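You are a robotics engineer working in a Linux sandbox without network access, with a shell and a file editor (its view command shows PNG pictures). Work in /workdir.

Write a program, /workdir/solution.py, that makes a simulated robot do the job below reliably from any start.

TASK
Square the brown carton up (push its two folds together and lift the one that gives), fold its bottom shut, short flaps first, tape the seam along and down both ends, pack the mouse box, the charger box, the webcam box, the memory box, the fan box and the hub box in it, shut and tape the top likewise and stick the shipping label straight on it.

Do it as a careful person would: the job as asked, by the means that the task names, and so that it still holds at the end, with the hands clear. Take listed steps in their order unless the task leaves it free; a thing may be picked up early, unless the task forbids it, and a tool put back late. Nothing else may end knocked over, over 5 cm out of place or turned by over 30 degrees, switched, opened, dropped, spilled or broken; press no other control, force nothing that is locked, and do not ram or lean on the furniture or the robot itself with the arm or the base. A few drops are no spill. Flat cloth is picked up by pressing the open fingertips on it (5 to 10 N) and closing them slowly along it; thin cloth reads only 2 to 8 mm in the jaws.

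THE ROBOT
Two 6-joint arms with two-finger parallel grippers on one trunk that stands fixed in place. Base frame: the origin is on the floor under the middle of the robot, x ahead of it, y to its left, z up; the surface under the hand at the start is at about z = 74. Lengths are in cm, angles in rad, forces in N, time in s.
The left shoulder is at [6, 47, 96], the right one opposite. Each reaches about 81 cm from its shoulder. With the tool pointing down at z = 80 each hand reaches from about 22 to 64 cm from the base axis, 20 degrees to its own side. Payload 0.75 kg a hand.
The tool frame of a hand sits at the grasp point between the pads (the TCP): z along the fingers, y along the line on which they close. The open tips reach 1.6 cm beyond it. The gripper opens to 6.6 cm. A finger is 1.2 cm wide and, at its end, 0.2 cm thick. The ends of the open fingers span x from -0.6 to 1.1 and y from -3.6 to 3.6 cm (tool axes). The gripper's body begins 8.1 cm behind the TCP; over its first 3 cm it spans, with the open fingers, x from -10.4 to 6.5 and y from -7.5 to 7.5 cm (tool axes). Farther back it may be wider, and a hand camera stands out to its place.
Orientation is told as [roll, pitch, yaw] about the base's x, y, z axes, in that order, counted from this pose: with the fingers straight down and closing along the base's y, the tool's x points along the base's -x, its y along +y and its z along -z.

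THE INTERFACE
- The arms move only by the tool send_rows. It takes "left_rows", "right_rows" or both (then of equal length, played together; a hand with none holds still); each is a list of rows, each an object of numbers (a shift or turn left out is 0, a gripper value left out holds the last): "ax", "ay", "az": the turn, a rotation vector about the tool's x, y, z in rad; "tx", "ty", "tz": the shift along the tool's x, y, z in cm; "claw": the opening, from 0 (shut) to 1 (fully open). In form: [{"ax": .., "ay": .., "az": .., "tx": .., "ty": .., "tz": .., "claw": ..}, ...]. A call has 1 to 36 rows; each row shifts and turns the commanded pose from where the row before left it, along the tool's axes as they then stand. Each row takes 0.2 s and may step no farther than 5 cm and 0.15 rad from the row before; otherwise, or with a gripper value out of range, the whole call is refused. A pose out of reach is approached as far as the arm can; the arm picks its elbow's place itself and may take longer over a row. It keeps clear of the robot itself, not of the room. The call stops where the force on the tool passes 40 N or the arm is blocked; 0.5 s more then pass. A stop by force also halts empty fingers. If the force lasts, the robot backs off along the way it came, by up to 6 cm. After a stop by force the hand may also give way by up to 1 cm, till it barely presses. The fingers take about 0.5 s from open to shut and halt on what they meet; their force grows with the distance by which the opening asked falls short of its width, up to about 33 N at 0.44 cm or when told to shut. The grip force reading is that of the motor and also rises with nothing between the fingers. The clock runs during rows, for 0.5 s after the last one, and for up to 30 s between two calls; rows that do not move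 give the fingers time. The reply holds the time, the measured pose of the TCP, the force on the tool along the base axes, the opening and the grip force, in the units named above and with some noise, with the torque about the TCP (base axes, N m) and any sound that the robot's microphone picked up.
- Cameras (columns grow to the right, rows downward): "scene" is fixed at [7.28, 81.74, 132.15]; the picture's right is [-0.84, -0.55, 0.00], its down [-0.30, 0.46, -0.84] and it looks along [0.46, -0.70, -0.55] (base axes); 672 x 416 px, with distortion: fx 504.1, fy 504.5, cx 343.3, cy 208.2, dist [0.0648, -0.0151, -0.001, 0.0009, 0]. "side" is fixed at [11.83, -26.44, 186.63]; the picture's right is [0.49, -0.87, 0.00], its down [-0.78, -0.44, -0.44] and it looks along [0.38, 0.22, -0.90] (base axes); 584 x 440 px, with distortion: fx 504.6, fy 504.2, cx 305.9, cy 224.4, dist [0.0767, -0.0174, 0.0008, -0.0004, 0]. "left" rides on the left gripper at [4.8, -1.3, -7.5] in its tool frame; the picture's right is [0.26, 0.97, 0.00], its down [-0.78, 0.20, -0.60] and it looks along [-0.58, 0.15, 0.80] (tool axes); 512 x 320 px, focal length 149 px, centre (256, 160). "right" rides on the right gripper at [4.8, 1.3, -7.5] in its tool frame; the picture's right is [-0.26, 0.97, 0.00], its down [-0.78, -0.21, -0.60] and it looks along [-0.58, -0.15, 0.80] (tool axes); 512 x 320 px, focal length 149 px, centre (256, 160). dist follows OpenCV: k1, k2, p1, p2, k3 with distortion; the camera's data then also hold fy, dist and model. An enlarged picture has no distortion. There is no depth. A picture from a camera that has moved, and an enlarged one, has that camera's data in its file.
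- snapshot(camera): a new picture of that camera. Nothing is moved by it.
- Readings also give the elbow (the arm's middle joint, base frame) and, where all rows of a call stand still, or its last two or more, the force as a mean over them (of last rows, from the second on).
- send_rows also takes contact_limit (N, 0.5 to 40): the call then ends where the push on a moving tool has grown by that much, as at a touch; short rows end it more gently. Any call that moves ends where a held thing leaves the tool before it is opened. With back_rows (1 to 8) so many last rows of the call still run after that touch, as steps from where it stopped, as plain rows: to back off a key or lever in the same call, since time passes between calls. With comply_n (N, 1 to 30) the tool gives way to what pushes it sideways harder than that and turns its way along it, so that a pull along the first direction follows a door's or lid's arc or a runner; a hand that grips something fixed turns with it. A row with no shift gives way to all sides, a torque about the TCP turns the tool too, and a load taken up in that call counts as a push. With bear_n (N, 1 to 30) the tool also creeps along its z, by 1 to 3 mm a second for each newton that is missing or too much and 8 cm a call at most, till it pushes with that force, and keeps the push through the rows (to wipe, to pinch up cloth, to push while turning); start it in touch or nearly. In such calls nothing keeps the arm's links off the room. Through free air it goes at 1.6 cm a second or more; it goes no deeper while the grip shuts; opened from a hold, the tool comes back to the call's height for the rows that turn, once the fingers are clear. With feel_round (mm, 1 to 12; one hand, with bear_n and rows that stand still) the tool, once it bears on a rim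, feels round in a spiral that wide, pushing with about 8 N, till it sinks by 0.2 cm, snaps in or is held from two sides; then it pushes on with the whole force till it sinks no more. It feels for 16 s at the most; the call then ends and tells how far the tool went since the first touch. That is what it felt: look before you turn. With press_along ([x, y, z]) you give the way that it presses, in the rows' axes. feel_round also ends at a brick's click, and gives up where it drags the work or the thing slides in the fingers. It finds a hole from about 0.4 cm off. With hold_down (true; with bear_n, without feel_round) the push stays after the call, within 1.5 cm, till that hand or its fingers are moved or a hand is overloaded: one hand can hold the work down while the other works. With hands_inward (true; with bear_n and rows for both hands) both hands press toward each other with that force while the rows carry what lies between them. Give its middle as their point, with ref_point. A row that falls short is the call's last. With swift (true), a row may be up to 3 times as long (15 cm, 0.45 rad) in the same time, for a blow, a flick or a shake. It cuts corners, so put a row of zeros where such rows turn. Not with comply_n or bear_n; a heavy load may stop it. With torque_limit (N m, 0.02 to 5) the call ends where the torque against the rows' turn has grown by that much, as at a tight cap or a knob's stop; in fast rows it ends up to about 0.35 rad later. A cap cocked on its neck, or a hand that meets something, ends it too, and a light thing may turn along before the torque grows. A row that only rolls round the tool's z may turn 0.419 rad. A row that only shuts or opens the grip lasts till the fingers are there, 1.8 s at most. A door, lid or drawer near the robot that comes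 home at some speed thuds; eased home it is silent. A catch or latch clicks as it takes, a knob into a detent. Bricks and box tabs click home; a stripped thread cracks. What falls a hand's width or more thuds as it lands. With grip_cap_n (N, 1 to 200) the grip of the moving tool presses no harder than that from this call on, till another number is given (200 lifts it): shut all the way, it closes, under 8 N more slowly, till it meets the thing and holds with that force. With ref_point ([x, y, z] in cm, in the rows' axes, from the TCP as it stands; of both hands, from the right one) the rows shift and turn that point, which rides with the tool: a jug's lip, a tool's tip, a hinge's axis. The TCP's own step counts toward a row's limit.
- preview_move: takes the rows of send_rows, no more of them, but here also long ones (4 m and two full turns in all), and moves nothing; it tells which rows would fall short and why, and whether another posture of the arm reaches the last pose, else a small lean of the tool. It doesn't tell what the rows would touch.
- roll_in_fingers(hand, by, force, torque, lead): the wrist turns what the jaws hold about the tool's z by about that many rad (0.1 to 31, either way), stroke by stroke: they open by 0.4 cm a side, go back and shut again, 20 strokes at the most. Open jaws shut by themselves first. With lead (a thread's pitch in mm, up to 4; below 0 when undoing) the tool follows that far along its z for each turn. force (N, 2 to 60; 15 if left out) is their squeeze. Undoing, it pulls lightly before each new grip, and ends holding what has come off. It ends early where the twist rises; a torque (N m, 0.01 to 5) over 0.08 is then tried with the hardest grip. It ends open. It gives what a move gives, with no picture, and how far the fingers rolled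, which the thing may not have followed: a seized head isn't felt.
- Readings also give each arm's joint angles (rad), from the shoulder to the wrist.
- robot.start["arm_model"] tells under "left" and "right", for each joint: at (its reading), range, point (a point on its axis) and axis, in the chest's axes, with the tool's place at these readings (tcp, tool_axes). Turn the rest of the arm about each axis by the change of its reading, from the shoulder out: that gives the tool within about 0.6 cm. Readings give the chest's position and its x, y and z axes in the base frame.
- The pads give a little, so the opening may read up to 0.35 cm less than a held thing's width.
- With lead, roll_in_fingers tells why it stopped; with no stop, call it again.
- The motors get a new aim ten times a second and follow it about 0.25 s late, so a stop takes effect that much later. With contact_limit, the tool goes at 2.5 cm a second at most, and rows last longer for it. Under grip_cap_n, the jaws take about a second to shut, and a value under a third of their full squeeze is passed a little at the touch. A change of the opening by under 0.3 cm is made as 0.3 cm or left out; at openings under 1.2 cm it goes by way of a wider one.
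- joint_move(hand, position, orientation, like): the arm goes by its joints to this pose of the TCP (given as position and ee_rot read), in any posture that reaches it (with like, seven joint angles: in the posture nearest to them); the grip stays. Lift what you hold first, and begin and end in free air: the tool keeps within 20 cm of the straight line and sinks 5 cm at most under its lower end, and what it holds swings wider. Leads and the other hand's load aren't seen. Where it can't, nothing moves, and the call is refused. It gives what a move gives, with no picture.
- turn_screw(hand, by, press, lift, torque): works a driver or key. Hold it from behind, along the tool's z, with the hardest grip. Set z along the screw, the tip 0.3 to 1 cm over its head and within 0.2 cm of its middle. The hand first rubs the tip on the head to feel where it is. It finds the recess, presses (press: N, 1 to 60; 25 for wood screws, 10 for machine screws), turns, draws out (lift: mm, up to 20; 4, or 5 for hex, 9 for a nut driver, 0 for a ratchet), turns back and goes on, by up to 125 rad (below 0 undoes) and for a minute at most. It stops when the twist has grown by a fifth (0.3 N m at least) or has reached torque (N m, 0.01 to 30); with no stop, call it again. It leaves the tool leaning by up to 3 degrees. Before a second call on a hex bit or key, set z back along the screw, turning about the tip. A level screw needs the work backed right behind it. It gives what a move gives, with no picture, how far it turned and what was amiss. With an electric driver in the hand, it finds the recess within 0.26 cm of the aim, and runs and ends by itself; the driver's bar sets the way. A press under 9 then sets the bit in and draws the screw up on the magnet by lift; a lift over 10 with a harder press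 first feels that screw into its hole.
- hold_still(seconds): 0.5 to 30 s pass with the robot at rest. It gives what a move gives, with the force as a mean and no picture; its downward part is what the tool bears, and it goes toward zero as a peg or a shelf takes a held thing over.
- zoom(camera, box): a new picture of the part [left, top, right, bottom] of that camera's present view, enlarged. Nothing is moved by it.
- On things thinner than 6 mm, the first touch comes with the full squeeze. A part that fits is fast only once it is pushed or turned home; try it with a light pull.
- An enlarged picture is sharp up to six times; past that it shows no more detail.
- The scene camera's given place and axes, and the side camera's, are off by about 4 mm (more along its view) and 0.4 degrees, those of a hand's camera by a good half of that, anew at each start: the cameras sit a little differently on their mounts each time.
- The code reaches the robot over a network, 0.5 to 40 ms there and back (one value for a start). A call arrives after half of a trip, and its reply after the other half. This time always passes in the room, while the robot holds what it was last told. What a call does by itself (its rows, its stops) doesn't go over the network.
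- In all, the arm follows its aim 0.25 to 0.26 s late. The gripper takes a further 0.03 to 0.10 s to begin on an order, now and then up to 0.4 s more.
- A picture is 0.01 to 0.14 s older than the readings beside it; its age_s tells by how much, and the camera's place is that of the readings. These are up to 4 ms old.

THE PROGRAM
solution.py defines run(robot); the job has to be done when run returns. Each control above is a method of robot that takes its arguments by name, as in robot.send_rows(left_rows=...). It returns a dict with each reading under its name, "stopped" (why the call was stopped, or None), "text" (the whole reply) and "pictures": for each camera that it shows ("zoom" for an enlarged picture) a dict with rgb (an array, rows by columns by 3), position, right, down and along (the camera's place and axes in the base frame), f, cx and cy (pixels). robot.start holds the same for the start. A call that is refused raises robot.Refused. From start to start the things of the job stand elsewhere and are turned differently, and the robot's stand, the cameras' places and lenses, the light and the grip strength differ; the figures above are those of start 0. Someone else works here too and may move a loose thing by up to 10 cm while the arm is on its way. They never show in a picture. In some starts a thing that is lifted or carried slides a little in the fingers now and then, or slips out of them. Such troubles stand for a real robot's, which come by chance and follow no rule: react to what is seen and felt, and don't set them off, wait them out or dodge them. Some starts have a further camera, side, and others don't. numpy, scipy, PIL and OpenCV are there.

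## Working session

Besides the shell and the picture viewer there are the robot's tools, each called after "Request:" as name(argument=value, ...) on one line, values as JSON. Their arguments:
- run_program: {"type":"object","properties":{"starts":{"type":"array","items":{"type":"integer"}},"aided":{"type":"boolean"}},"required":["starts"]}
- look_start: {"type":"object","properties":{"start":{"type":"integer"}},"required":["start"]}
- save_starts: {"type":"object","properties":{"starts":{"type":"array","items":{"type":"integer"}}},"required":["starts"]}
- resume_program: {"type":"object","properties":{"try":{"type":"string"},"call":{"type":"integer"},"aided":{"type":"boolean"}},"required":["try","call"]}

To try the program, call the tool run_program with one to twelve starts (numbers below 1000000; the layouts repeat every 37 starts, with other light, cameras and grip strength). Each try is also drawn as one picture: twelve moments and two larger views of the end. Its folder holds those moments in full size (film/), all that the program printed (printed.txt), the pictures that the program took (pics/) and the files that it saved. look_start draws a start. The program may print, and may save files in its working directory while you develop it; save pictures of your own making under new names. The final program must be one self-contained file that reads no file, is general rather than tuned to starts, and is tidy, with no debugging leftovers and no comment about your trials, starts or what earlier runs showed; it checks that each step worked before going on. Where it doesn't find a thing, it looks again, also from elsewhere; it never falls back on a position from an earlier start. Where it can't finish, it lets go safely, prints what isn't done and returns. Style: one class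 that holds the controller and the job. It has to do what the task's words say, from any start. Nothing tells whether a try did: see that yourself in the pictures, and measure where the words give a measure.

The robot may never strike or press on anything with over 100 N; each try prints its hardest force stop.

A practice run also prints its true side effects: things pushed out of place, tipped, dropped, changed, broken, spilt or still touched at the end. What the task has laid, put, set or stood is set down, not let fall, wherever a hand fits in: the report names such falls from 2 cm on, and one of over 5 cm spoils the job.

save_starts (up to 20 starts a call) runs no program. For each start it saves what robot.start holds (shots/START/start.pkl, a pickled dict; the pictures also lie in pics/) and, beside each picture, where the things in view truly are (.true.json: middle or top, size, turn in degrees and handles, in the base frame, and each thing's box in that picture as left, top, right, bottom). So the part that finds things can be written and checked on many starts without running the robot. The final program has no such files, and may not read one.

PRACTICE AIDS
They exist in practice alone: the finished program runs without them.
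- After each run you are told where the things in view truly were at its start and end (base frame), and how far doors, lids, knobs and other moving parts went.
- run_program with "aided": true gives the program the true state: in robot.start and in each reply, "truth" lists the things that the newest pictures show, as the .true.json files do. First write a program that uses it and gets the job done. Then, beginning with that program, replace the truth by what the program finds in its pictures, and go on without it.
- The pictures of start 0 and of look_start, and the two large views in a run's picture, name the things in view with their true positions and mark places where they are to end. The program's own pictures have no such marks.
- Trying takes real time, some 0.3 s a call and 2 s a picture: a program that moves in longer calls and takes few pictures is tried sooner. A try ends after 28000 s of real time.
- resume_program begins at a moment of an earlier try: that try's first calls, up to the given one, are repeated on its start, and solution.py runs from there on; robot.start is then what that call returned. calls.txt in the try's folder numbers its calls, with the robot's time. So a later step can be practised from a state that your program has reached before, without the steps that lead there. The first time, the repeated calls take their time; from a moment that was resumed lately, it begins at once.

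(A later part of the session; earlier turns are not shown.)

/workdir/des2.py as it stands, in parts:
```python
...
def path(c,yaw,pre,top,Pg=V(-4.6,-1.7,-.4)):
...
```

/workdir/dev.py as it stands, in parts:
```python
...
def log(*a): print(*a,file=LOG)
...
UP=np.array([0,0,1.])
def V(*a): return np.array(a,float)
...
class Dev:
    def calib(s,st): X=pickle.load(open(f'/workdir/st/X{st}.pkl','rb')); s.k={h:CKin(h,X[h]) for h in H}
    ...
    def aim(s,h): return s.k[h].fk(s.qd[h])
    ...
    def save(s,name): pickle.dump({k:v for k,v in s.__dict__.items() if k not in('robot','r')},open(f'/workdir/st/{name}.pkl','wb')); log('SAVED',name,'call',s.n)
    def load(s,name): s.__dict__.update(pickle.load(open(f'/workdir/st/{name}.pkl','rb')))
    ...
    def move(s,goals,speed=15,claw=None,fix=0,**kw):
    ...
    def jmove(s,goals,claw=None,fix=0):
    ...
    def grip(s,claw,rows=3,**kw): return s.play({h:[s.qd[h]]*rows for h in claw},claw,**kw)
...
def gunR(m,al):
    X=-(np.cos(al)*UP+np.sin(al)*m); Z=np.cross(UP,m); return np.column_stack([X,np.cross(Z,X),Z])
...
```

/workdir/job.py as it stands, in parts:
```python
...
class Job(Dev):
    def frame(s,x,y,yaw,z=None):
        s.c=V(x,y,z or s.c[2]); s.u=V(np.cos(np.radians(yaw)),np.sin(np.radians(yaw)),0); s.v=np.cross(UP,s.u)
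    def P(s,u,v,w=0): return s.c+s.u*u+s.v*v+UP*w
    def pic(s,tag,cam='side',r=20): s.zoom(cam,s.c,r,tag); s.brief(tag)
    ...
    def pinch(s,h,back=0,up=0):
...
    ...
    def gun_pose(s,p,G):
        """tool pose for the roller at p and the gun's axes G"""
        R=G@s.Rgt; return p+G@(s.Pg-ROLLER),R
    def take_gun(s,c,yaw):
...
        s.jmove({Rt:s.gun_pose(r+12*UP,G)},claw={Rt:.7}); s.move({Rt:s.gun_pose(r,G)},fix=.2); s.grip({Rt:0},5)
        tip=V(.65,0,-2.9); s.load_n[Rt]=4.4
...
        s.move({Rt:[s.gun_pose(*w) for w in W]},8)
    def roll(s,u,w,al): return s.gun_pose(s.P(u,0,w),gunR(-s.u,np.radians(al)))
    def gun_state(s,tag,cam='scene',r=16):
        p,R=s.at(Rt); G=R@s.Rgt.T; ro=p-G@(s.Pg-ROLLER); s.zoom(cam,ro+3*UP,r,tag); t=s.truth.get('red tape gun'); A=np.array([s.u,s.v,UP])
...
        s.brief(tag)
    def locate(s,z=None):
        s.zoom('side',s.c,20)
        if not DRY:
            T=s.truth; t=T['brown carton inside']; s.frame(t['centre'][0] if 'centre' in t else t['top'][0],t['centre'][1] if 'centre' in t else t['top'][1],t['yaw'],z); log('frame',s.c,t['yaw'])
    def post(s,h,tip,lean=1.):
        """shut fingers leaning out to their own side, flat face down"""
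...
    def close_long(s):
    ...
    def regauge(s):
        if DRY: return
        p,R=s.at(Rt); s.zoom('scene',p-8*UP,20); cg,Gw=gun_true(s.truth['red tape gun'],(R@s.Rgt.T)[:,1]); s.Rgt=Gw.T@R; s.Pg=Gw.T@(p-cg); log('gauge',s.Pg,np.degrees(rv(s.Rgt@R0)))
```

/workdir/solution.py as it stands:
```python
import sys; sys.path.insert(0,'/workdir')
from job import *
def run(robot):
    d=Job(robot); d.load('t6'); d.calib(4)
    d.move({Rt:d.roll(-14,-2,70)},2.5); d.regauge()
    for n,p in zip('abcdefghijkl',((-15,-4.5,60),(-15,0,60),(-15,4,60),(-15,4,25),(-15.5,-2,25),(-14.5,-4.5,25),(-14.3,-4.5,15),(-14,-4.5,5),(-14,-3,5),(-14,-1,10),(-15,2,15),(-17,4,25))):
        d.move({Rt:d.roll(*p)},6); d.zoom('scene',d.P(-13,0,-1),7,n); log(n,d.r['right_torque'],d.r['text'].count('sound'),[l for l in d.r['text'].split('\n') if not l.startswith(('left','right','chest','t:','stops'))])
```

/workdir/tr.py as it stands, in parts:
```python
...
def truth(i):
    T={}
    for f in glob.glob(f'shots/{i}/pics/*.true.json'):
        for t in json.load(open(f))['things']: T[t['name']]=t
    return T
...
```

```bash
cd /workdir && cat job.py; cat s_tape.py; cat dry.py; cat lg; cat m.py
```

```text
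from dev import *
S={L:-1,Rt:1}; OTHER={L:Rt,Rt:L}
class Job(Dev):
    def frame(s,x,y,yaw,z=None):
        s.c=V(x,y,z or s.c[2]); s.u=V(np.cos(np.radians(yaw)),np.sin(np.radians(yaw)),0); s.v=np.cross(UP,s.u)
    def P(s,u,v,w=0): return s.c+s.u*u+s.v*v+UP*w
    def pic(s,tag,cam='side',r=20): s.zoom(cam,s.c,r,tag); s.brief(tag)
    def resync(s,h):
        p,R=s.cmd[h]; s.r=s.robot.joint_move(hand=h,position=p.tolist(),orientation=Rot.from_matrix(R@R0).as_euler('xyz').tolist()); s.n+=1; log('resync',s.r['stopped'],np.degrees(s.qd[h]-s.qm(h)))
    def short(s,h,a,r=5,out=0,up=0,side=6.25):
        o=S[h]*s.u; a=np.radians(a); z=unit(-UP-o*(.45 if a<2.2 else .2)+s.v*.35); R=toolx(z,-s.v)
        tip=s.c+o*(10.9+out)+r*(UP*np.cos(a)-o*np.sin(a))+.45*(o*np.cos(a)+UP*np.sin(a))+up*UP+side*s.v
        return tip-1.5*z,R
    def pinch(s,h,back=0,up=0):
        o=S[h]*s.u; z=-UP*np.cos(.6)-o*np.sin(.6); return s.c+7.85*s.v+o*4+(6.7+up)*UP-back*z,toolx(z,-s.u)
    def fold_short(s,h,amax=152):
        s.jmove({h:s.short(h,0,out=3,up=8)},claw={h:0})
        s.move({h:s.short(h,0,6.8,out=1.5)},fix=.2)
        s.move({h:[s.short(h,a,r) for a,r in((0,6.8),(25,6.8))]},3); s.brief('25')
        s.move({h:[s.short(h,a,r,side=5.5) for a,r in((50,6.3),(70,5.5),(90,5),(115,5),(135,5),(amax,5))]},8); s.grip({h:0},20); s.pic('in'+h)
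        s.move({h:[s.short(h,a,r,side=5.5) for a,r in((120,5),(90,5),(40,5),(15,12))]},10); s.pic('out'+h)
    def long(s,h,a,r=6,out=0,up=0,on=0):
        o=-S[h]*s.v; a=np.radians(a); z=unit(-o+.3*s.u-.55*UP); R=toolx(z,-UP)
        n=o*np.cos(a)+UP*np.sin(a)
        tip=s.c+.4*UP+o*(7.85+out-on)+r*(UP*np.cos(a)-o*np.sin(a))+.2*n+up*UP+s.u*s.mid
        return tip-1.6*z+n*abs(n@R[:,0])*.55+n*abs(n@R[:,1])*.2,R
    def gun_pose(s,p,G):
        """tool pose for the roller at p and the gun's axes G"""
        R=G@s.Rgt; return p+G@(s.Pg-ROLLER),R
    def take_gun(s,c,yaw):
        G=Rz(np.radians(yaw)); s.Pg=V(-4.8,-1.7,0); s.Rgt=R0; r=c+G@ROLLER; s.gun0=(r,G)
        s.jmove({Rt:s.gun_pose(r+12*UP,G)},claw={Rt:.7}); s.move({Rt:s.gun_pose(r,G)},fix=.2); s.grip({Rt:0},5)
        tip=V(.65,0,-2.9); s.load_n[Rt]=4.4
        W=[(r+G@(tip-Rz(b)@Ry(a)@tip-V(a*4,0,0)),G@Rz(b)@Ry(a)) for a,b in ((.25,0),(.5,-.2),(.75,-.55),(1,-.9),(1.3,-1.1))]; W.append((W[-1][0]+5*UP,W[-1][1])); s.gunway=W
        s.move({Rt:[s.gun_pose(*w) for w in W]},8)
    def roll(s,u,w,al): return s.gun_pose(s.P(u,0,w),gunR(-s.u,np.radians(al)))
    def gun_state(s,tag,cam='scene',r=16):
        p,R=s.at(Rt); G=R@s.Rgt.T; ro=p-G@(s.Pg-ROLLER); s.zoom(cam,ro+3*UP,r,tag); t=s.truth.get('red tape gun'); A=np.array([s.u,s.v,UP])
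        if t and not DRY: cg,Gw=gun_true(t,G[:,1]); log('   gun read',A@(ro-s.c),'true',A@(cg+Gw@ROLLER-s.c),'rot',np.degrees(rv(G.T@Gw)).round(),'Tq',V(*s.r['right_torque']),'w',s.r['right_width'])
        s.brief(tag)
    def locate(s,z=None):
        s.zoom('side',s.c,20)
        if not DRY:
            T=s.truth; t=T['brown carton inside']; s.frame(t['centre'][0] if 'centre' in t else t['top'][0],t['centre'][1] if 'centre' in t else t['top'][1],t['yaw'],z); log('frame',s.c,t['yaw'])
    def post(s,h,tip,lean=1.):
        """shut fingers leaning out to their own side, flat face down"""
        z=-UP*np.cos(lean)+S[h]*s.v*np.sin(lean); return tip-1.6*z,toolx(z,-s.u)
    def close_long(s):
        s.mid=-2
        def lf(h,a,r,out=0,up=0): a=np.radians(a); return s.post(h,s.P(s.mid,-S[h]*(7.85+out-r*np.sin(a)+.3*np.cos(a)),.4+r*np.cos(a)+.35*np.sin(a)+up))
        s.jmove({h:lf(h,0,5,4,8) for h in H},claw={L:0})
        s.move({h:lf(h,0,5,1.5) for h in H},fix=.2)
        A=(0,15,30,45,60,75,90)
        s.move({L:[lf(L,a,5+a/90,up=-a/120) for a in A],Rt:[lf(Rt,a,5-a/200,up=-a/50) for a in A]},6); s.brief('l1')
        s.move({L:[lf(L,90,7.5,up=-.3),lf(L,90,9.2,up=-.3)]},3); s.brief('l2')
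        s.move({L:lf(L,90,9.2,up=-2.3),Rt:lf(Rt,90,4.5,up=1)},3)
        s.move({Rt:lf(Rt,90,4.5,up=8,out=12)}); s.pic('l4')
    def regauge(s):
        if DRY: return
        p,R=s.at(Rt); s.zoom('scene',p-8*UP,20); cg,Gw=gun_true(s.truth['red tape gun'],(R@s.Rgt.T)[:,1]); s.Rgt=Gw.T@R; s.Pg=Gw.T@(p-cg); log('gauge',s.Pg,np.degrees(rv(s.Rgt@R0)))
import sys; sys.path.insert(0,'/workdir')
from job import *
def run(robot):
    d=Job(robot); d.load('t2'); d.calib(4)
    d.jmove({Rt:(V(35,-30,110),d.aim(Rt)[1])})
    W=[d.pinch(L,0,1.5)]
    for f in (.33,.66,1): d.frame(39+f,-2.6-9*f,-95+95*f); W.append(d.pinch(L,0,1.5))
    d.move({L:W+[d.pinch(L)]},8); d.grip({L:.7}); d.move({L:d.pinch(L,10)}); d.locate()
    d.close_long(); d.save('t3')
    d.take_gun(V(42.6,-42.5,76.9),-3); d.locate(92.45)
    d.move({Rt:[d.gun_pose(V(52,-26,92),gunR(-d.u,.17)),d.roll(13.8,3,10)]},10); d.regauge(); d.move({Rt:d.roll(13.8,3,10)},fix=.2); d.gun_state('0',r=9); d.save('t4')
    al=3
    d.move({Rt:[d.roll(13.8,0,al),d.roll(13.3,-6,al)]},6)
    d.move({Rt:d.roll(10,-6,al)},2); d.move({Rt:d.roll(10,-3,al)},2); d.gun_state('a',r=9)
    d.move({Rt:[d.roll(10,.3,al),d.roll(10.5,2.2,al),d.roll(8.5,2.2,10)]},2.5); d.gun_state('b',r=9)
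    d.move({Rt:[d.roll(8.5,-.7,10),d.roll(5,-.7,10)]},2.5); d.gun_state('c',r=9)
    d.move({L:[d.post(L,d.P(-2,-1.3,1.5)),d.post(L,d.P(-2,5.5,1.5)),d.post(L,d.P(-2,5.5,-2))]},7); d.brief('held')
    d.move({Rt:d.roll(-10,-.7,10)},4); d.gun_state('d',r=12); d.save('t5')
    d.move({Rt:[d.roll(-11,.5,10),d.roll(-12.5,1,10),d.roll(-14,1,15)]},2.5); d.move({Rt:[d.roll(-14,0,35),d.roll(-14,-.7,60)]},8); d.gun_state('e',r=9)
    d.move({Rt:[d.roll(-10.3,-.7,60),d.roll(-10.3,-6,60)]},2.5); d.gun_state('f',r=9); d.save('t6')
    for n,al in (('g',42),('h',25)):
        d.move({Rt:d.roll(-11.5,-6,al)},5); d.gun_state(n,r=9)
    d.move({Rt:d.roll(-16,-6,25)},3); d.gun_state('i',r=9)
    d.move({Rt:d.roll(-16,4,25)},6); d.gun_state('j',r=12); d.pic('k',r=16)
"""dry run of solution.py on an ideal robot: python3 dry.py START [state]"""
import sys,os,pickle,runpy,numpy as np
sys.path.insert(0,'/workdir'); os.makedirs('/tmp/dry',exist_ok=True); os.chdir('/tmp/dry')
import dev
from dev import *
from tr import truth
n=sys.argv[1]; dev.DRY.append(1)
class Fake:
    dry=True
    class Refused(Exception): pass
    def __init__(s):
        s.start=pickle.load(open(f'/workdir/shots/{n}/start.pkl','rb')); os.chdir('/workdir'); s.start['truth']=list(truth(n).values()); os.chdir('/tmp/dry')
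    def rep(s):
        r=dict(s.start); d=s.d
        for h in H: r[h+'_joint angles']=np.insert(d.qd[h]*d.k[h].sg,2,0)
        r['pictures']=dict(r['pictures'],zoom=r['pictures']['scene']); return r
    def __getattr__(s,k): return lambda **kw: s.rep()
f=Fake(); init=Dev.__init__; row=Dev.row; stat={h:[] for h in H}
def i2(s,r): f.d=s; init(s,r)
def r2(s,h,q):
    if np.abs(q-s.qd[h]).max()>.45: print('JUMP',s.n,h,q-s.qd[h])
    stat[h].append(q); return row(s,h,q)
Dev.__init__=i2; Dev.row=r2; Dev.save=lambda s,n:None
runpy.run_path('/workdir/solution.py')['run'](f)
for h in H:
    if stat[h]: print(h,'min',np.min(stat[h],0),'max',np.max(stat[h],0))
#!/bin/bash
cat $(ls -dt /workdir/runs/*/ | head -1)log.txt
import sys,glob,cv2,numpy as np,os
run=sorted(glob.glob('/workdir/runs/*'),key=os.path.getmtime)[-1]
a=sys.argv[1:]
if a and os.path.isdir('/workdir/runs/'+a[0]): run='/workdir/runs/'+a.pop(0)
cols=int(a[0]); w=int(a[1]); fs=[]
for pat in a[2:]: fs+=sorted(glob.glob(run+'/'+pat))
ims=[]
for f in fs:
    im=cv2.imread(f); im=cv2.resize(im,(w,int(w*im.shape[0]/im.shape[1])),interpolation=cv2.INTER_AREA if im.shape[1]>w else cv2.INTER_CUBIC); cv2.putText(im,os.path.basename(f)[:-4],(3,14),0,.5,(0,0,255),1); ims.append(im)
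h=max(i.shape[0] for i in ims); ims=[np.pad(i,((0,h-i.shape[0]),(0,0),(0,0))) for i in ims]
while len(ims)%cols: ims.append(np.zeros_like(ims[0]))
cv2.imwrite('/workdir/v/m.png',np.vstack([np.hstack(ims[i:i+cols]) for i in range(0,len(ims),cols)])); print(run,len(fs))
```

View /workdir/start0/pics/000_scene.png

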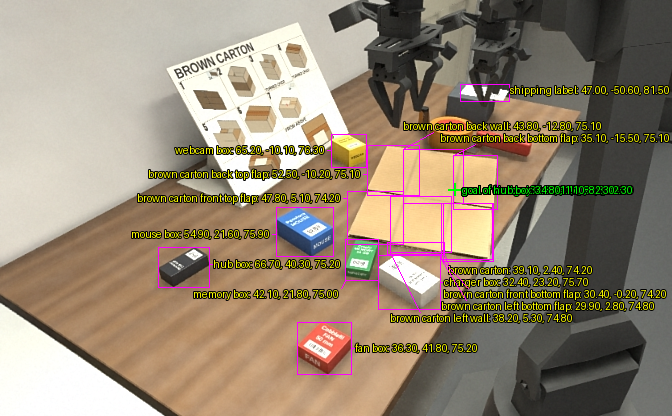

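```bash
cd /workdir && cat lay.py; ls v st; ls shots/4; cat tr.py; cat runs/053_start4/solution.py; cat runs/028_start4/solution.py
```

```text
import cv2,numpy as np
from tr import truth
ims=[]
COL={'mouse':(255,120,0),'charger':(200,200,200),'webcam':(0,220,240),'memory':(0,170,0),'fan':(0,0,255),'hub':(0,0,0)}
for i in range(37):
    T=truth(str(i)); k=1.75; im=np.full((int(66*k),int(140*k),3),255,np.uint8)
    P=lambda x,y:(int((72-y)*k),int((80-x)*k))
    def rect(c,a,b,yaw,col,th=-1,off=0):
        u=np.array([np.cos(np.radians(yaw)),np.sin(np.radians(yaw))]); v=np.array([-u[1],u[0]]); c=np.array(c[:2])+off*u
        p=np.array([P(*(c+u*a/2*s+v*b/2*t)) for s,t in((1,1),(1,-1),(-1,-1),(-1,1))]); cv2.fillPoly(im,[p],col) if th<0 else cv2.polylines(im,[p],True,col,1)
    if 'brown carton' in T: t=T['brown carton']; rect(t['centre'],38,26.2,t['yaw'],(150,200,230),off=8)
    for n,c in COL.items():
        if n+' box' in T: t=T[n+' box']; rect(t['centre'],t['size'][0],t['size'][1],t['yaw'],c)
    if 'shipping label' in T: t=T['shipping label']; rect(t['centre'],t['size'][0],t['size'][1],t['yaw'],(200,0,200),1)
    if 'red tape gun' in T: t=T['red tape gun']; rect(t['centre'],30,12,t['yaw'],(0,0,255),1)
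    for y in (47,-47): cv2.circle(im,P(6,y),int(57*k),(180,180,180),1)
    cv2.putText(im,str(i),(2,12),0,.4,(0,0,0),1); im[-1]=0; im[:,-1]=0; ims.append(im)
ims+=[ims[0]*0]*5
cv2.imwrite('v/m.png',np.vstack([np.hstack(ims[i:i+6]) for i in range(0,42,6)]))
st:
X11.pkl
X4.pkl
a.pkl
b.pkl
c.pkl
d.pkl
e.pkl
f.pkl
g0.pkl
g0b.pkl
g1.pkl
h0.pkl
s0.pkl
s1.pkl
t0.pkl
t1.pkl
t2.pkl
t3.pkl
t4.pkl
t5.pkl
t6.pkl

v:
m.png
m2.png
p.png
t.png
pics
start.pkl
import json,glob,pickle
def truth(i):
    T={}
    for f in glob.glob(f'shots/{i}/pics/*.true.json'):
        for t in json.load(open(f))['things']: T[t['name']]=t
    return T
if __name__=='__main__':
    names=set()
    for i in range(37):
        T=truth(i); names|=set(T)
        s=pickle.load(open(f'shots/{i}/start.pkl','rb'))
        c=T['brown carton'];l=T.get('shipping label',{})
        print(i,'side' in s['pictures'],c['centre'],c['size'],c['yaw'],'| lab',l.get('centre'),l.get('yaw'),l.get('size'),T['brown carton back wall']['now'] if 'brown carton back wall' in T else None)
    print(names)
import sys; sys.path.insert(0,'/workdir')
from job import *
def run(robot):
    d=Job(robot); d.load('t4'); d.calib(4)
    al=-2
    d.move({Rt:[d.roll(13.3,0,3),d.roll(13,-5.5,3)]},6)
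    d.move({Rt:d.roll(8.8,-5.5,al)},2); d.move({Rt:d.roll(8.8,-3,al)},2); d.gun_state('a',r=9)
    d.move({Rt:[d.roll(8.8,0,al),d.roll(10,2.2,3),d.roll(7,2.2,10)]},2.5); d.gun_state('b',r=9)
    d.move({Rt:[d.roll(7,-.7,10),d.roll(5,-.7,10)]},2.5); d.gun_state('c',r=9)
    d.move({L:[d.post(L,d.P(-2,-1.3,1.5)),d.post(L,d.P(-2,5.5,1.5)),d.post(L,d.P(-2,5.5,-2))]},7)
    d.move({Rt:d.roll(-10.5,-.7,10)},4); d.save('t5')
    d.move({Rt:[d.roll(-11,.5,10),d.roll(-12.5,1,10),d.roll(-14,1,15)]},2.5); d.move({Rt:[d.roll(-14,0,35),d.roll(-13.5,-.7,70)]},8)
    d.move({Rt:d.roll(-10.5,-.3,70)},2.5); d.gun_state('d',r=9)
    d.move({Rt:d.roll(-9,0,70)},2.5); d.gun_state('e',r=9)
    d.move({Rt:d.roll(-9,-2,70)},2.5); d.gun_state('f',r=9); d.save('t6')
    d.move({Rt:d.roll(-14,-2,70)},2.5); d.regauge(); d.move({Rt:d.roll(-15,-4.5,60)},2.5); d.gun_state('g',r=9)
    for n,al in (('h',25),('i',5)):
        d.move({Rt:d.roll(-13.7,-4.5,al)},5); d.gun_state(n,r=9)
    d.move({Rt:d.roll(-17,4,25)},6); d.gun_state('j',r=12); d.pic('k',r=16)
import sys; sys.path.insert(0,'/workdir')
from dev import *
def run(robot):
    d=Dev(robot); d.load('f')
    for h in H: d.bias[h]*=0
    yaw=np.radians(-95); u=V(np.cos(yaw),np.sin(yaw),0); v=np.cross(UP,u); c=V(45.3,.9,82.1)+.55*u
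    def pic(tag): d.zoom('scene',d.c,19,tag); d.brief(tag)
    def hold(c,u,roll,back=0):
        v=np.cross(UP,u); A=ex(u*roll); b=.5
        z=v*np.cos(b)-u*np.sin(b); R=tool(z,UP*S)
        return c+A@(8*UP-11.8*v-back*z+.5*u),A@R
    S=-1
    p,R=d.aim(L); d.c=c
    d.move({L:[(p+2*UP,R),(p+2*UP-6*v,R)],Rt:[(d.aim(Rt)[0]+4*u,d.aim(Rt)[1])]*2})
    d.move({h:(d.aim(h)[0]+16*UP,d.aim(h)[1]) for h in H}); d.brief('up')
    d.move({L:(c-34*u-15*v+12*UP,d.aim(L)[1])})
    d.jmove({Rt:hold(c+12*UP,u,0,6)},claw={Rt:.7}); log(d.qd[Rt])
    d.move({Rt:hold(c,u,0,6)}); d.move({Rt:hold(c,u,0)},8,fix=.2); pic('a')
    d.grip({Rt:0},5); pic('b')
    yaw2=np.radians(-105); u2=V(np.cos(yaw2),np.sin(yaw2),0); c2=V(41,-12,87.2)
    d.move({Rt:hold(c+5*UP,u,0)},8); pic('c')
    d.move({Rt:[hold(c+10*UP,u,-.5),hold(c2+4*UP,u2,-np.pi/2)]},10); d.c=c2+3*UP; pic('d')
    d.move({Rt:hold(c2,u2,-np.pi/2)},4); pic('e'); d.c2=c2; d.u=u2; d.save('s0')
    d.grip({Rt:.7},4)
    d.move({Rt:hold(c2,u2,-np.pi/2,8)},6); pic('f');  d.save('s1'); log([(t['name'][13:],t.get('centre'),t.get('pivot')) for t in d.r['truth'] if 'carton' in t['name']])
```

```bash
cd /workdir && python3 lay.py && cat > reach.py <<'E'
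import numpy as np
from tr import truth
for i in range(37):
    T=truth(str(i)); c=T['brown carton']; g=T.get('red tape gun',{}); l=T.get('shipping label',{})
    s=f"{i:2d} c{c['centre'][0]:.0f},{c['centre'][1]:.0f},{c['yaw']:.0f} g{g['centre'][0]:.0f},{g['centre'][1]:.0f} " if g else f"{i:2d} c{c['centre'][0]:.0f},{c['centre'][1]:.0f},{c['yaw']:.0f} g? "
    if l: s+=f"l{l['centre'][0]:.0f},{l['centre'][1]:.0f},{l['yaw']:.0f} "
    for n in 'mouse charger webcam memory fan hub'.split():
        t=T.get(n+' box')
        if not t: s+=n[:3]+'? '; continue
        p=np.array(t['centre'][:2]); r=[np.hypot(*(p-[6,y])) for y in (47,-47)]; k=int(np.argmin(r)); d=p-[6,(47,-47)[k]]
        ax=t['yaw']+(90 if t['size'][1]>t['size'][0] else 0); off=abs((ax-np.degrees(np.arctan2(d[1],d[0]))+90)%180-90)
        if r[0]>57: s+=f"{n[:3]}({p[0]:.0f},{p[1]:.0f}){'LR'[k]}{r[k]:.0f}/{off:.0f} "
    print(s)
E
python3 reach.py
```

```text
 0 c39,2,-73 g? l47,-51,-83 web(65,-10)R70/51 hub(67,40)L61/89 
 1 c38,0,-60 g? l50,-48,-85 web(63,34)L58/54 hub(58,23)L57/44 
 2 c42,13,-89 g45,-21 l57,-42,-74 mem(70,39)L64/55 hub(62,15)L64/52 
 3 c42,6,-77 g? l61,-44,-104 fan(58,20)L58/68 
 4 c44,1,-91 g? l64,-57,-97 web(63,16)L65/72 fan(65,-11)R69/42 
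 5 c42,-4,-82 g? l49,-56,-86 web(61,10)L66/48 hub(69,30)L66/51 
 6 c43,13,-90 g? l54,-38,-90 mem(64,42)L58/22 hub(64,8)L70/48 
 7 c38,10,-70 g? l62,-40,-82 web(62,30)L58/26 hub(61,20)L61/19 
 8 c43,8,-90 g? l54,-42,-90 mem(66,33)L62/56 hub(63,44)L57/21 
 9 c41,15,-82 g? l47,-33,-85 web(63,10)L67/27 mem(68,37)L63/53 
10 c41,11,-91 g? l62,-37,-89 mou(71,47)L65/29 fan(61,27)L59/43 hub(71,34)L66/30 
11 c43,13,-90 g45,-22 l54,-38,-90 mem(63,34)L58/26 fan(65,12)L69/75 
12 c43,14,-79 g? l57,-38,-97 web(61,27)L58/77 fan(64,8)L70/15 
13 c43,13,-90 g? l54,-38,-90 web(63,13)L66/10 hub(66,43)L60/25 
14 c47,4,-83 g? l59,-50,-117 Traceback (most recent call last):
  File "/workdir/reach.py", line 4, in <module>
    T=truth(str(i)); c=T['brown carton']; g=T.get('red tape gun',{}); l=T.get('shipping label',{})
                       ~^^^^^^^^^^^^^^^^
KeyError: 'brown carton'
```

View /workdir/v/m.png

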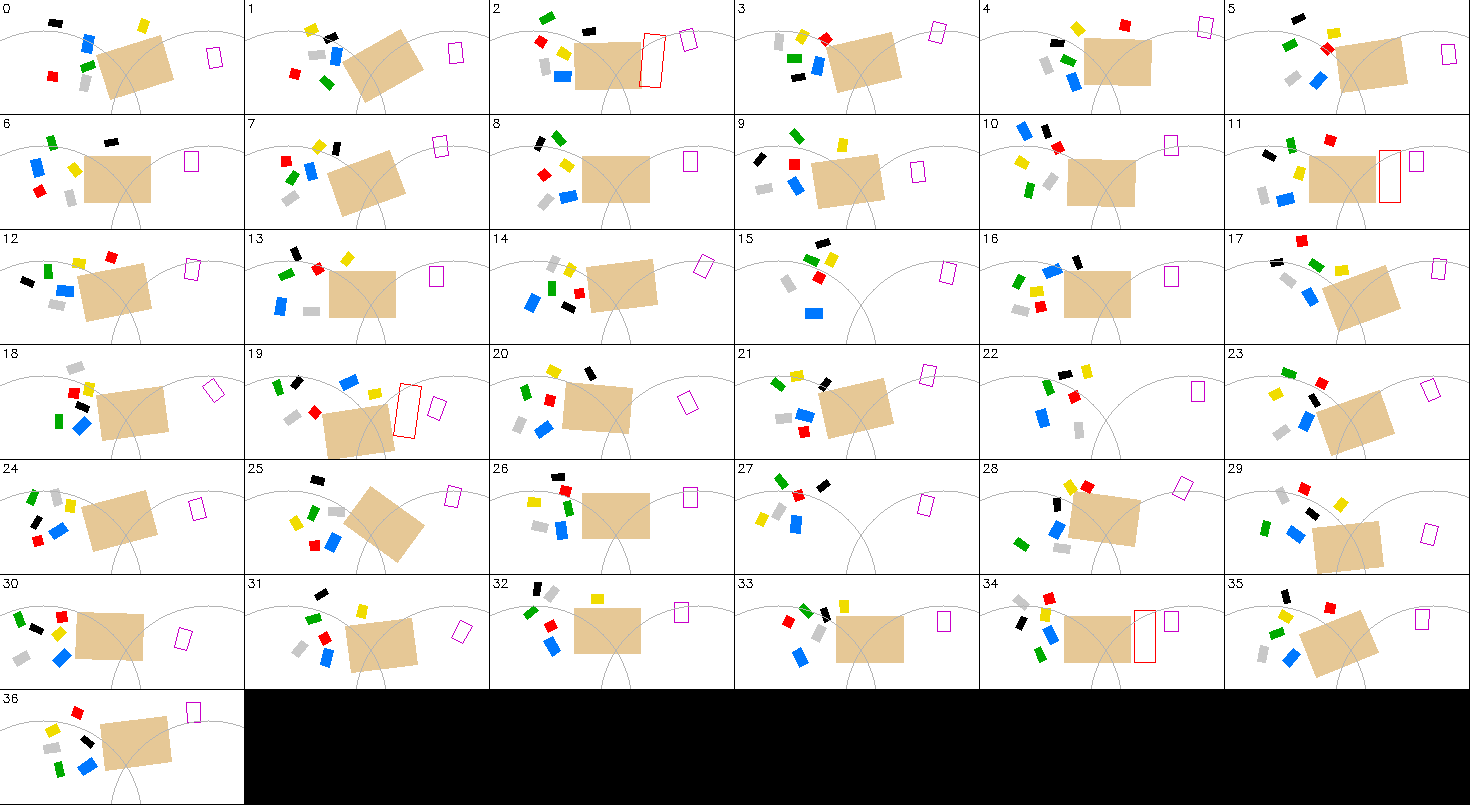

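```bash
cd /workdir && cat runs/053_start4/log.txt; ls runs/053_start4; python3 m.py 053_start4 4 380 '[a-k].png'
```

```text
   gun read [10.23 -0.28 -3.29] true [12.53  0.   -3.73] rot [0. 1. 6.] Tq [ 0.13 -0.69  0.16] w 2.31
a n 190 l e[ 0.2 -0.3  2. ] F[ 0  1 12] | r e[ 0.4 -0.3 -0.1] F[ 6  0 -8] [39.9, -19.7, 87.1] -1.0 90 kbf=88 kw=90 fbf=90 lbf=90 lw=90 rbf=90
   gun read [6.93 0.19 2.05] true [7.2  0.45 1.74] rot [0. 1. 1.] Tq [-0.05  0.14  0.11] w 2.18
b n 192 l e[ 0.2 -0.3  2. ] F[-1  2 13] | r e[ 0.2  0.1 -0.2] F[ 8  4 -4] [39.9, -19.7, 87.1] -1.0 90 kbf=88 kw=90 fbf=90 lbf=90 lw=90 rbf=90
   gun read [5.6  0.6  1.45] true [5.59 0.69 1.08] rot [-0.  0. -0.] Tq [ 0.02 -0.13  0.18] w 2.18
c n 194 l e[ 0.2 -0.3  2. ] F[ 0  1 12] | r e[-0.1 -0.1  2.1] F[8 3 5] [39.9, -19.7, 87.1] -1.0 90 kbf=90 kw=90 fbf=90 lbf=90 lw=90 rbf=90
SAVED t5 call 196
   gun read [-11.44   0.61  -0.57] true [-12.5    0.    -2.47] rot [ 0. -2. -6.] Tq [-0.16  0.82 -0.08] w 2.28
d n 200 l e[ 0.1 -0.3  1.9] F[-1  0 13] | r e[-0.5  0.1  0.4] F[-7 -4 -1] [39.9, -19.8, 87.1] -1.0 90 kbf=90 kw=90 fbf=90 lbf=90 lw=90 rbf=90
   gun read [-10.09   0.78  -0.3 ] true [-12.48   0.28  -3.81] rot [  0.  -1. -12.] Tq [-0.01  0.96 -0.07] w 2.44
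e n 202 l e[ 0.1 -0.3  1.9] F[ 0  1 14] | r e[-0.6  0.2  0.5] F[-9 -4 -1] [40.0, -19.8, 87.1] -1.0 90 kbf=90 kw=90 fbf=90 lbf=90 lw=90 rbf=90
   gun read [-9.99  0.46 -2.54] true [-12.43  -0.08  -5.85] rot [  0.  -1. -11.] Tq [-0.19  0.95  0.05] w 2.44
f n 204 l e[ 0.1 -0.3  1.9] F[-1  1 13] | r e[-0.4  0.1  0.4] F[-5  2  1] [40.0, -19.8, 87.1] -1.0 90 kbf=90 kw=90 fbf=90 lbf=90 lw=90 rbf=90
SAVED t6 call 204
gauge [-5.3  -1.4  -0.25] [ 0.04 -0.38 11.77]
   gun read [-15.22   0.22  -4.67] true [-15.21   0.07  -4.59] rot [-0. -1.  0.] Tq [ 0.18  0.33 -0.06] w 2.44
g n 208 l e[ 0.2 -0.3  1.8] F[-2  1 14] | r e[0.1 0.1 0.2] F[ -1  -1 -10] [40.0, -19.8, 87.1] -1.0 90 kbf=90 kw=90 fbf=90 lbf=90 lw=90 rbf=90
   gun read [-14.01   0.29  -4.33] true [-13.18   0.31  -4.16] rot [-0. -0.  2.] Tq [-0.09  0.26 -0.17] w 2.38
h n 210 l e[ 0.2 -0.3  1.8] F[-2  1 14] | r e[-0.   0.   0.2] F[-5 -3 -4] [40.0, -19.8, 87.1] -1.0 90 kbf=90 kw=90 fbf=90 lbf=90 lw=90 rbf=90
   gun read [-15.04   0.67  -3.51] true [-14.22   0.41  -3.68] rot [-0. -1.  2.] Tq [-0.16  0.89 -0.18] w 2.38
i n 212 l e[ 0.2 -0.3  1.8] F[ 0 -1 13] | r e[-0.6  0.2  0.9] F[-10  -1   1] [40.0, -19.8, 87.1] -1.0 90 kbf=90 kw=90 fbf=90 lbf=90 lw=90 rbf=90
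   gun read [-17.23   0.07   4.01] true [-14.76   0.19   4.64] rot [-0. -0.  7.] Tq [0.05 0.3  0.07] w 2.24
j n 214 l e[ 0.2 -0.3  1.8] F[-1  1 14] | r e[0.  0.  0.1] F[ 1  0 -8] [40.0, -19.8, 87.1] -1.0 90 kbf=90 kw=90 fbf=90 lbf=90 lw=90 rbf=90
k n 215 l e[ 0.2 -0.3  1.8] F[-1  1 14] | r e[0.  0.  0.1] F[ 1  0 -8] [40.0, -19.8, 87.1] -1.0 90 kbf=90 kw=90 fbf=90 lbf=90 lw=90 rbf=90
a.png
b.png
c.png
calls.txt
d.png
e.png
f.png
film
film.png
g.png
h.png
i.png
j.png
k.png
log.txt
pics
printed.txt
solution.py
/workdir/runs/053_start4 11
```

View /workdir/v/m.png

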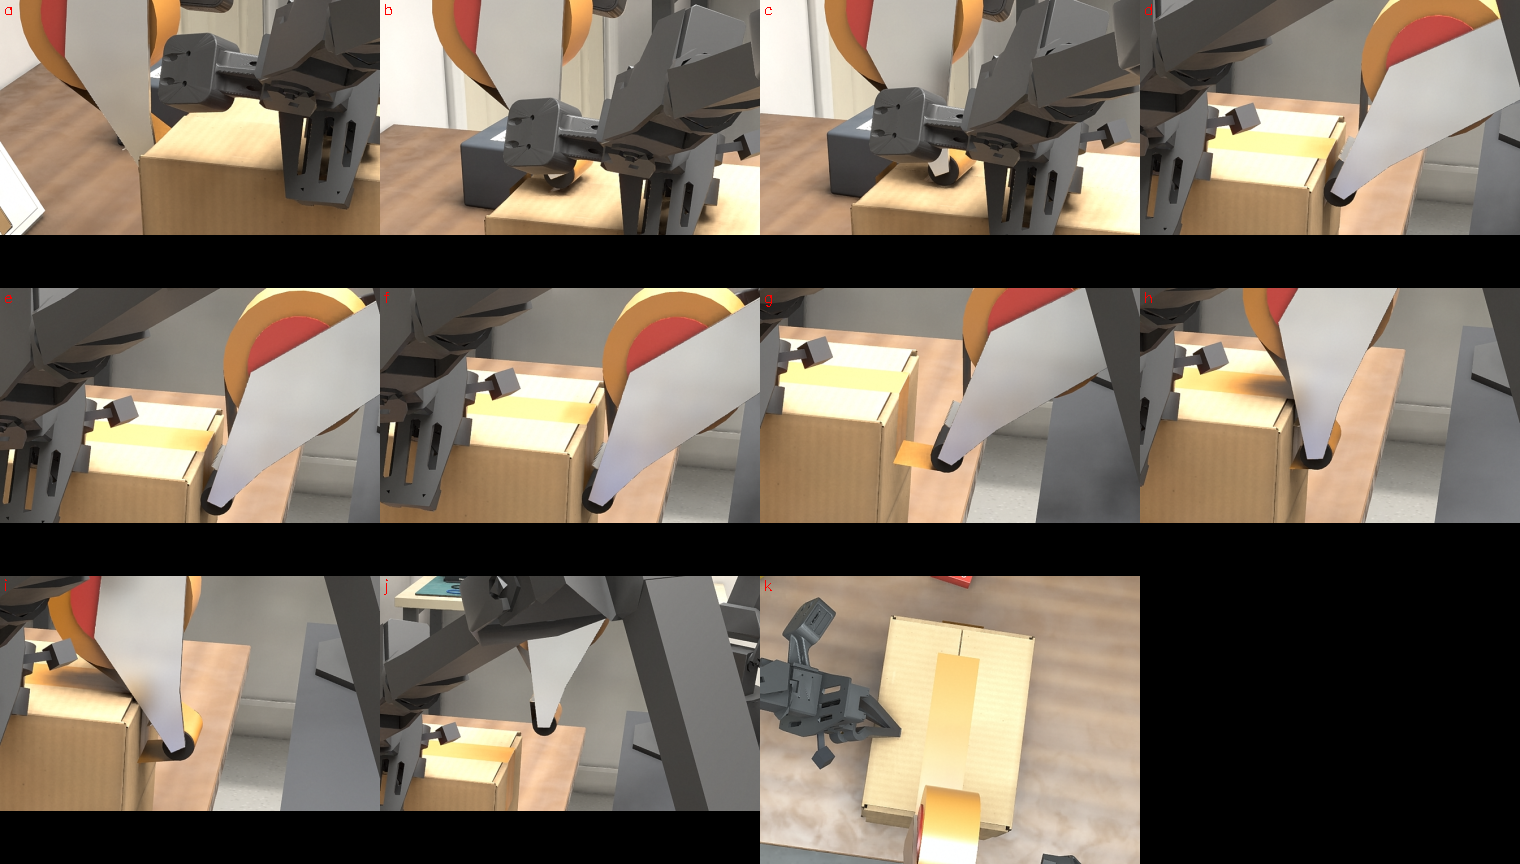

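```bash
cd /workdir
cat >> job.py <<'E'
    def put_gun(s):
        s.move({Rt:[s.gun_pose(*w) for w in s.gunway[::-1]]+[s.gun_pose(*s.gun0)]},8); s.load_n[Rt]=0
        s.grip({Rt:.7},4); s.move({Rt:s.gun_pose(s.gun0[0]+12*UP,s.gun0[1])})
E
sed -i 's/((.25,0),(.5,-.2),(.75,-.55),(1,-.9),(1.3,-1.1))/((.25,0),(.5,-.25),(.75,-.65),(1,-1.),(1.3,-1.25))/' job.py
cat > solution.py <<'E'
import sys; sys.path.insert(0,'/workdir')
from job import *
def run(robot):
    d=Job(robot); d.load('t2'); d.calib(4)
    d.jmove({Rt:(V(35,-30,110),d.aim(Rt)[1])})
    W=[d.pinch(L,0,1.5)]
    for f in (.33,.66,1): d.frame(39-f,-2.6-3.4*f,-95+95*f); W.append(d.pinch(L,0,1.5))
    d.move({L:W+[d.pinch(L)]},8); d.grip({L:.7}); d.move({L:d.pinch(L,10)}); d.locate()
    d.close_long(); d.save('t3')
    d.take_gun(V(42.6,-42.5,76.9),-3); d.locate(92.45); log('ff',d.r['right_finger_force'])
    d.move({Rt:[d.gun_pose(V(50,-24,92),gunR(-d.u,.17)),d.roll(13.8,3,10)]},10); d.regauge(); d.move({Rt:d.roll(13.8,3,10)},fix=.2); d.gun_state('0',r=9); d.save('t4')
    d.move({Rt:d.roll(13.3,-5,10)},6)
    d.move({Rt:d.roll(7.8,-5,-3)},2); d.gun_state('a',r=9)
    d.move({Rt:d.roll(7.8,-.3,-3)},2); d.gun_state('b',r=9)
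    d.move({Rt:[d.roll(12.5,-.3,8),d.roll(12.5,2.2,10),d.roll(8.5,2.2,10)]},4)
    d.move({Rt:d.roll(8.5,-.7,10)},2.5); d.gun_state('c',r=9)
    d.move({Rt:d.roll(12.5,-.7,10)},2.5); d.gun_state('d',r=9)
    d.move({Rt:[d.roll(12.5,2.2,10),d.roll(8.5,2.2,10)]},4)
    d.move({Rt:[d.roll(8.5,-.7,10),d.roll(5,-.7,10)]},2.5); d.gun_state('e',r=9)
    d.move({L:[d.post(L,d.P(-2,-1.3,1.5)),d.post(L,d.P(-2,5.5,1.5)),d.post(L,d.P(-2,5.5,-2))]},7)
    d.move({Rt:d.roll(-10.5,-.7,10)},4); d.save('t5')
    d.move({Rt:[d.roll(-11,.5,10),d.roll(-12.5,1,10),d.roll(-14,1,15)]},2.5); d.move({Rt:[d.roll(-14,0,35),d.roll(-13.5,-.7,70)]},8)
    d.move({Rt:d.roll(-9,0,70)},2.5); d.gun_state('f',r=9)
    d.move({Rt:d.roll(-9,3,70)},2.5); d.gun_state('g',r=9)
    d.move({Rt:d.roll(-9,-1,70)},2.5); d.gun_state('h',r=9); d.save('t6')
    d.move({Rt:d.roll(-14,-1,70)},2.5); d.regauge(); d.move({Rt:d.roll(-16,-4.5,40)},5)
    d.move({Rt:d.roll(-17,9,20)},6); log([l for l in d.r['text'].split('\n') if 'heard' in l]); d.gun_state('j',r=12)
    d.move({L:d.post(L,d.P(-2,16,8))})
    d.move({Rt:d.gun_pose(V(40,-30,98),gunR(-d.u,.17))},12); d.put_gun(); d.pic('k',r=16); d.pic('l','scene',16); d.save('u0')
E
python3 dry.py 4
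```

```text
left min [-1.31  0.08  0.78 -1.57  0.56 -1.39] max [-0.53  0.72  1.97  0.52  1.44  1.01]
right min [-0.27 -0.39  0.94 -0.09  0.54 -1.16] max [1.54 0.93 2.6  2.99 2.03 1.32]
```

Request:
resume_program(try="042_start4", call=163, aided=true)

```text
start 4: the program crashed; ended at 441 s after 40 calls; force stops 0; side effects: parcel back bottom is still touched; parcel gun is still touched; picture: runs/055_start4/film.png
truly, at the start (base frame, cm): brown carton middle [44.5, 1.3, 74.2], turned -91.0 degrees; mouse box middle [33.2, 18.3, 75.9], turned -71.0 degrees; brown carton inside top [40.0, 1.3, 82.3], turned -91.0 degrees; charger box middle [42.4, 34.0, 75.7], turned -69.0 degrees; webcam box middle [63.4, 16.1, 76.3], turned -46.0 degrees; memory box middle [45.3, 21.3, 75.0], turned 156.0 degrees; fan box middle [65.4, -11.1, 75.2], turned 79.0 degrees; hub box middle [55.2, 27.7, 75.2], turned -3.0 degrees; shipping label middle [64.2, -56.7, 81.5], turned -97.0 degrees; brown carton back bottom flap middle [35.2, -14.6, 75.1], turned to 0.0 degrees (shut 90.0, open 0.0); brown carton back wall middle [44.3, -14.7, 75.1], turned to 178.0 degrees (shut 90.0, open 0.0); brown carton front bottom flap middle [35.3, 1.4, 74.2], turned to 0.0 degrees (shut 90.0, open 0.0); brown carton left bottom flap middle [35.8, 4.4, 74.8], turned to 0.0 degrees (shut 90.0, open 0.0); brown carton left wall middle [44.5, 4.3, 74.8], turned to 2.0 degrees (shut 90.0, open 0.0); brown carton back top flap middle [53.4, -14.8, 75.1], turned to 0.0 degrees (shut 90.0, open 0.0); brown carton left top flap middle [53.3, 4.2, 74.8], turned to 0.0 degrees (shut 90.0, open 0.0)
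truly, at the end (base frame, cm): brown carton middle [38.0, -14.7, 87.1], turned -1.0 degrees; mouse box middle [32.8, 18.7, 75.9], turned -70.0 degrees; brown carton inside top [38.1, -6.6, 91.6], turned -1.0 degrees; charger box middle [42.4, 34.0, 75.7], turned -69.0 degrees; webcam box middle [63.4, 16.2, 76.3], turned -47.0 degrees; memory box middle [45.3, 21.3, 75.0], turned 156.0 degrees; fan box middle [65.4, -11.1, 75.2], turned 79.0 degrees; hub box middle [55.2, 27.7, 75.2], turned -3.0 degrees; shipping label middle [64.2, -56.7, 81.5], turned -97.0 degrees; brown carton back bottom flap middle [38.1, -2.4, 92.2], turned to 90.0 degrees (shut 90.0, open 0.0); brown carton back wall middle [38.1, 1.6, 87.1], turned to 89.9 degrees (shut 90.0, open 0.0); red tape gun middle [25.3, -6.2, 108.1], turned 1.0 degrees; brown carton left bottom flap middle [30.9, -6.4, 91.8], turned to 90.0 degrees (shut 90.0, open 0.0); brown carton front bottom flap middle [38.0, -10.7, 92.2], turned to 90.3 degrees (shut 90.0, open 0.0); brown carton right bottom flap middle [45.2, -6.6, 91.8], turned to 90.0 degrees (shut 90.0, open 0.0); brown carton left wall middle [26.9, -6.4, 87.1], turned to 90.1 degrees (shut 90.0, open 0.0)
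truly, parts that move: brown carton back bottom flap turns from 90 (shut) to 0 (open) degrees: 0 at the start, -0.8 to 90 on the way, 90 at the end; brown carton back wall turns from 90 (shut) to 0 (open) degrees: 178 at the start, 89.9 to 178 on the way, 89.9 at the end; brown carton front bottom flap turns from 90 (shut) to 0 (open) degrees: 0 at the start, 0 to 90.3 on the way, 90.3 at the end; brown carton left bottom flap turns from 90 (shut) to 0 (open) degrees: 0 at the start, 0 to 90 on the way, 90 at the end; brown carton left wall turns from 90 (shut) to 0 (open) degrees: 2 at the start, 2 to 90.1 on the way, 90.1 at the end; brown carton back top flap turns from 90 (shut) to 0 (open) degrees: 0 at the start, 0 to 0 on the way, 0 at the end; brown carton left top flap turns from 90 (shut) to 0 (open) degrees: 0 at the start, 0 to 0.6 on the way, 0.6 at the end; brown carton right bottom flap turns from 90 (shut) to 0 (open) degrees: 82.8 at the start, 82.6 to 90 on the way, 90 at the end
Traceback (most recent call last):
  File "solution.py", line 22, in run
    d.move({Rt:[d.roll(-11,.5,10),d.roll(-12.5,1,10),d.roll(-14,1,15)]},2.5); d.move({Rt:[d.roll(-14,0,35),d.roll(-13.5,-.7,70)]},8)
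                                                                              ~~~~~~^^^^^^^^^^^^^^^^^^^^^^^^^^^^^^^^^^^^^^^^^^^^^^^^
  File "/workdir/dev.py", line 72, in move
    if not s.k[h].ok(q): raise RuntimeError(f'unreachable {h} {p} {R[:,2]} {q}')
                         ^^^^^^^^^^^^^^^^^^^^^^^^^^^^^^^^^^^^^^^^^^^^^^^^^^^^^^^
RuntimeError: unreachable right [  7.88  -5.86 101.5 ] [ 0.04  1.   -0.01] [ 1.55 -0.04  2.59  3.05  0.97 -1.19]
```

```bash
cd /workdir && ./lg; python3 m.py 4 380 '[a-l].png'
```

```text
frame [37.4 -6.2 91.8] 0.0
l1 n 171 l e[ 0.4 -0.   0.9] F[-2  5  5] | r e[0.6 0.1 1.8] F[ 0 -3 16] [38.0, -14.3, 87.1] -1.0 90 kbf=88 kw=90 fbf=90 lbf=90 lw=90 rbf=90 rw=90
l2 n 172 l e[0.2 0.2 0.5] F[-4  7  4] | r e[0.6 0.2 1.8] F[ 2 -3 16] [38.0, -14.3, 87.1] -1.0 90 kbf=85 kw=90 fbf=90 lbf=90 lw=90 rbf=90 rw=90
l4 n 175 l e[ 0.1 -0.3  2. ] F[-1  2 14] | r e[-0.  0. -0.] F[5 2 0] [38.0, -14.6, 87.1] -1.0 90 kbf=89 kw=90 fbf=90 lbf=90 lw=90 rbf=90 rw=90
SAVED t3 call 175
frame [38.1  -6.4  92.45] -1.0
ff 33.1
gauge [-4.9  -1.61 -0.01] [-0.   -1.37 -0.36]
   gun read [13.83  0.22  2.97] true [13.76  0.32  3.06] rot [-0.  0. -0.] Tq [0.04 0.1  0.13] w 2.18
0 n 187 l e[ 0.1 -0.4  2.1] F[ 0  1 14] | r e[ 0.2  0.  -0. ] F[-5 -2 -8] [38.0, -14.6, 87.1] -1.0 90 kbf=89 kw=90 fbf=90 lbf=90 lw=90 rbf=90
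SAVED t4 call 187
   gun read [ 9.52 -0.07 -4.99] true [12.36  0.25 -5.39] rot [0. 1. 8.] Tq [-0.09 -0.9   0.03] w 2.38
a n 190 l e[ 0.1 -0.4  2.1] F[ 0  2 14] | r e[ 0.6 -0.3  0.2] F[14  4 -5] [38.0, -14.6, 87.1] -1.0 90 kbf=89 kw=90 fbf=90 lbf=90 lw=90 rbf=90
   gun read [ 9.35 -0.22 -0.76] true [12.71  0.37 -1.12] rot [ 0.  2. 10.] Tq [ 0.13 -0.61  0.14] w 2.38
b n 192 l e[ 0.1 -0.4  2.1] F[-1  2 14] | r e[ 0.8 -0.3 -0.3] F[ 5  0 -8] [38.0, -14.6, 87.1] -1.0 90 kbf=89 kw=90 fbf=90 lbf=90 lw=90 rbf=90
   gun read [8.64 0.74 1.43] true [8.64 0.89 1.13] rot [0. 1. 0.] Tq [-0.28  0.08 -0.12] w 2.18
c n 195 l e[ 0.2 -0.3  1.9] F[ 1  1 13] | r e[-0.  -0.1  2.1] F[2 1 8] [38.0, -14.6, 87.1] -1.0 90 kbf=90 kw=90 fbf=90 lbf=90 lw=90 rbf=90
   gun read [12.73 -0.11 -0.25] true [12.71  0.02 -0.46] rot [-0.  1. -0.] Tq [ 0.04 -0.03 -0.11] w 2.18
d n 197 l e[ 0.1 -0.4  2. ] F[ 0  2 14] | r e[ 0.2 -0.2  0.5] F[-7 -3 -5] [38.0, -14.6, 87.1] -1.0 90 kbf=90 kw=90 fbf=90 lbf=90 lw=90 rbf=90
   gun read [5.48 0.58 1.37] true [5.39 0.6  1.1 ] rot [-0.  0. -0.] Tq [ 0.07 -0.09  0.12] w 2.18
e n 200 l e[ 0.1 -0.4  2. ] F[ 0  2 14] | r e[-0.1 -0.1  2. ] F[8 3 3] [38.0, -14.6, 87.1] -1.0 90 kbf=90 kw=90 fbf=90 lbf=90 lw=90 rbf=90
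SAVED t5 call 202
/workdir/runs/055_start4 5
```

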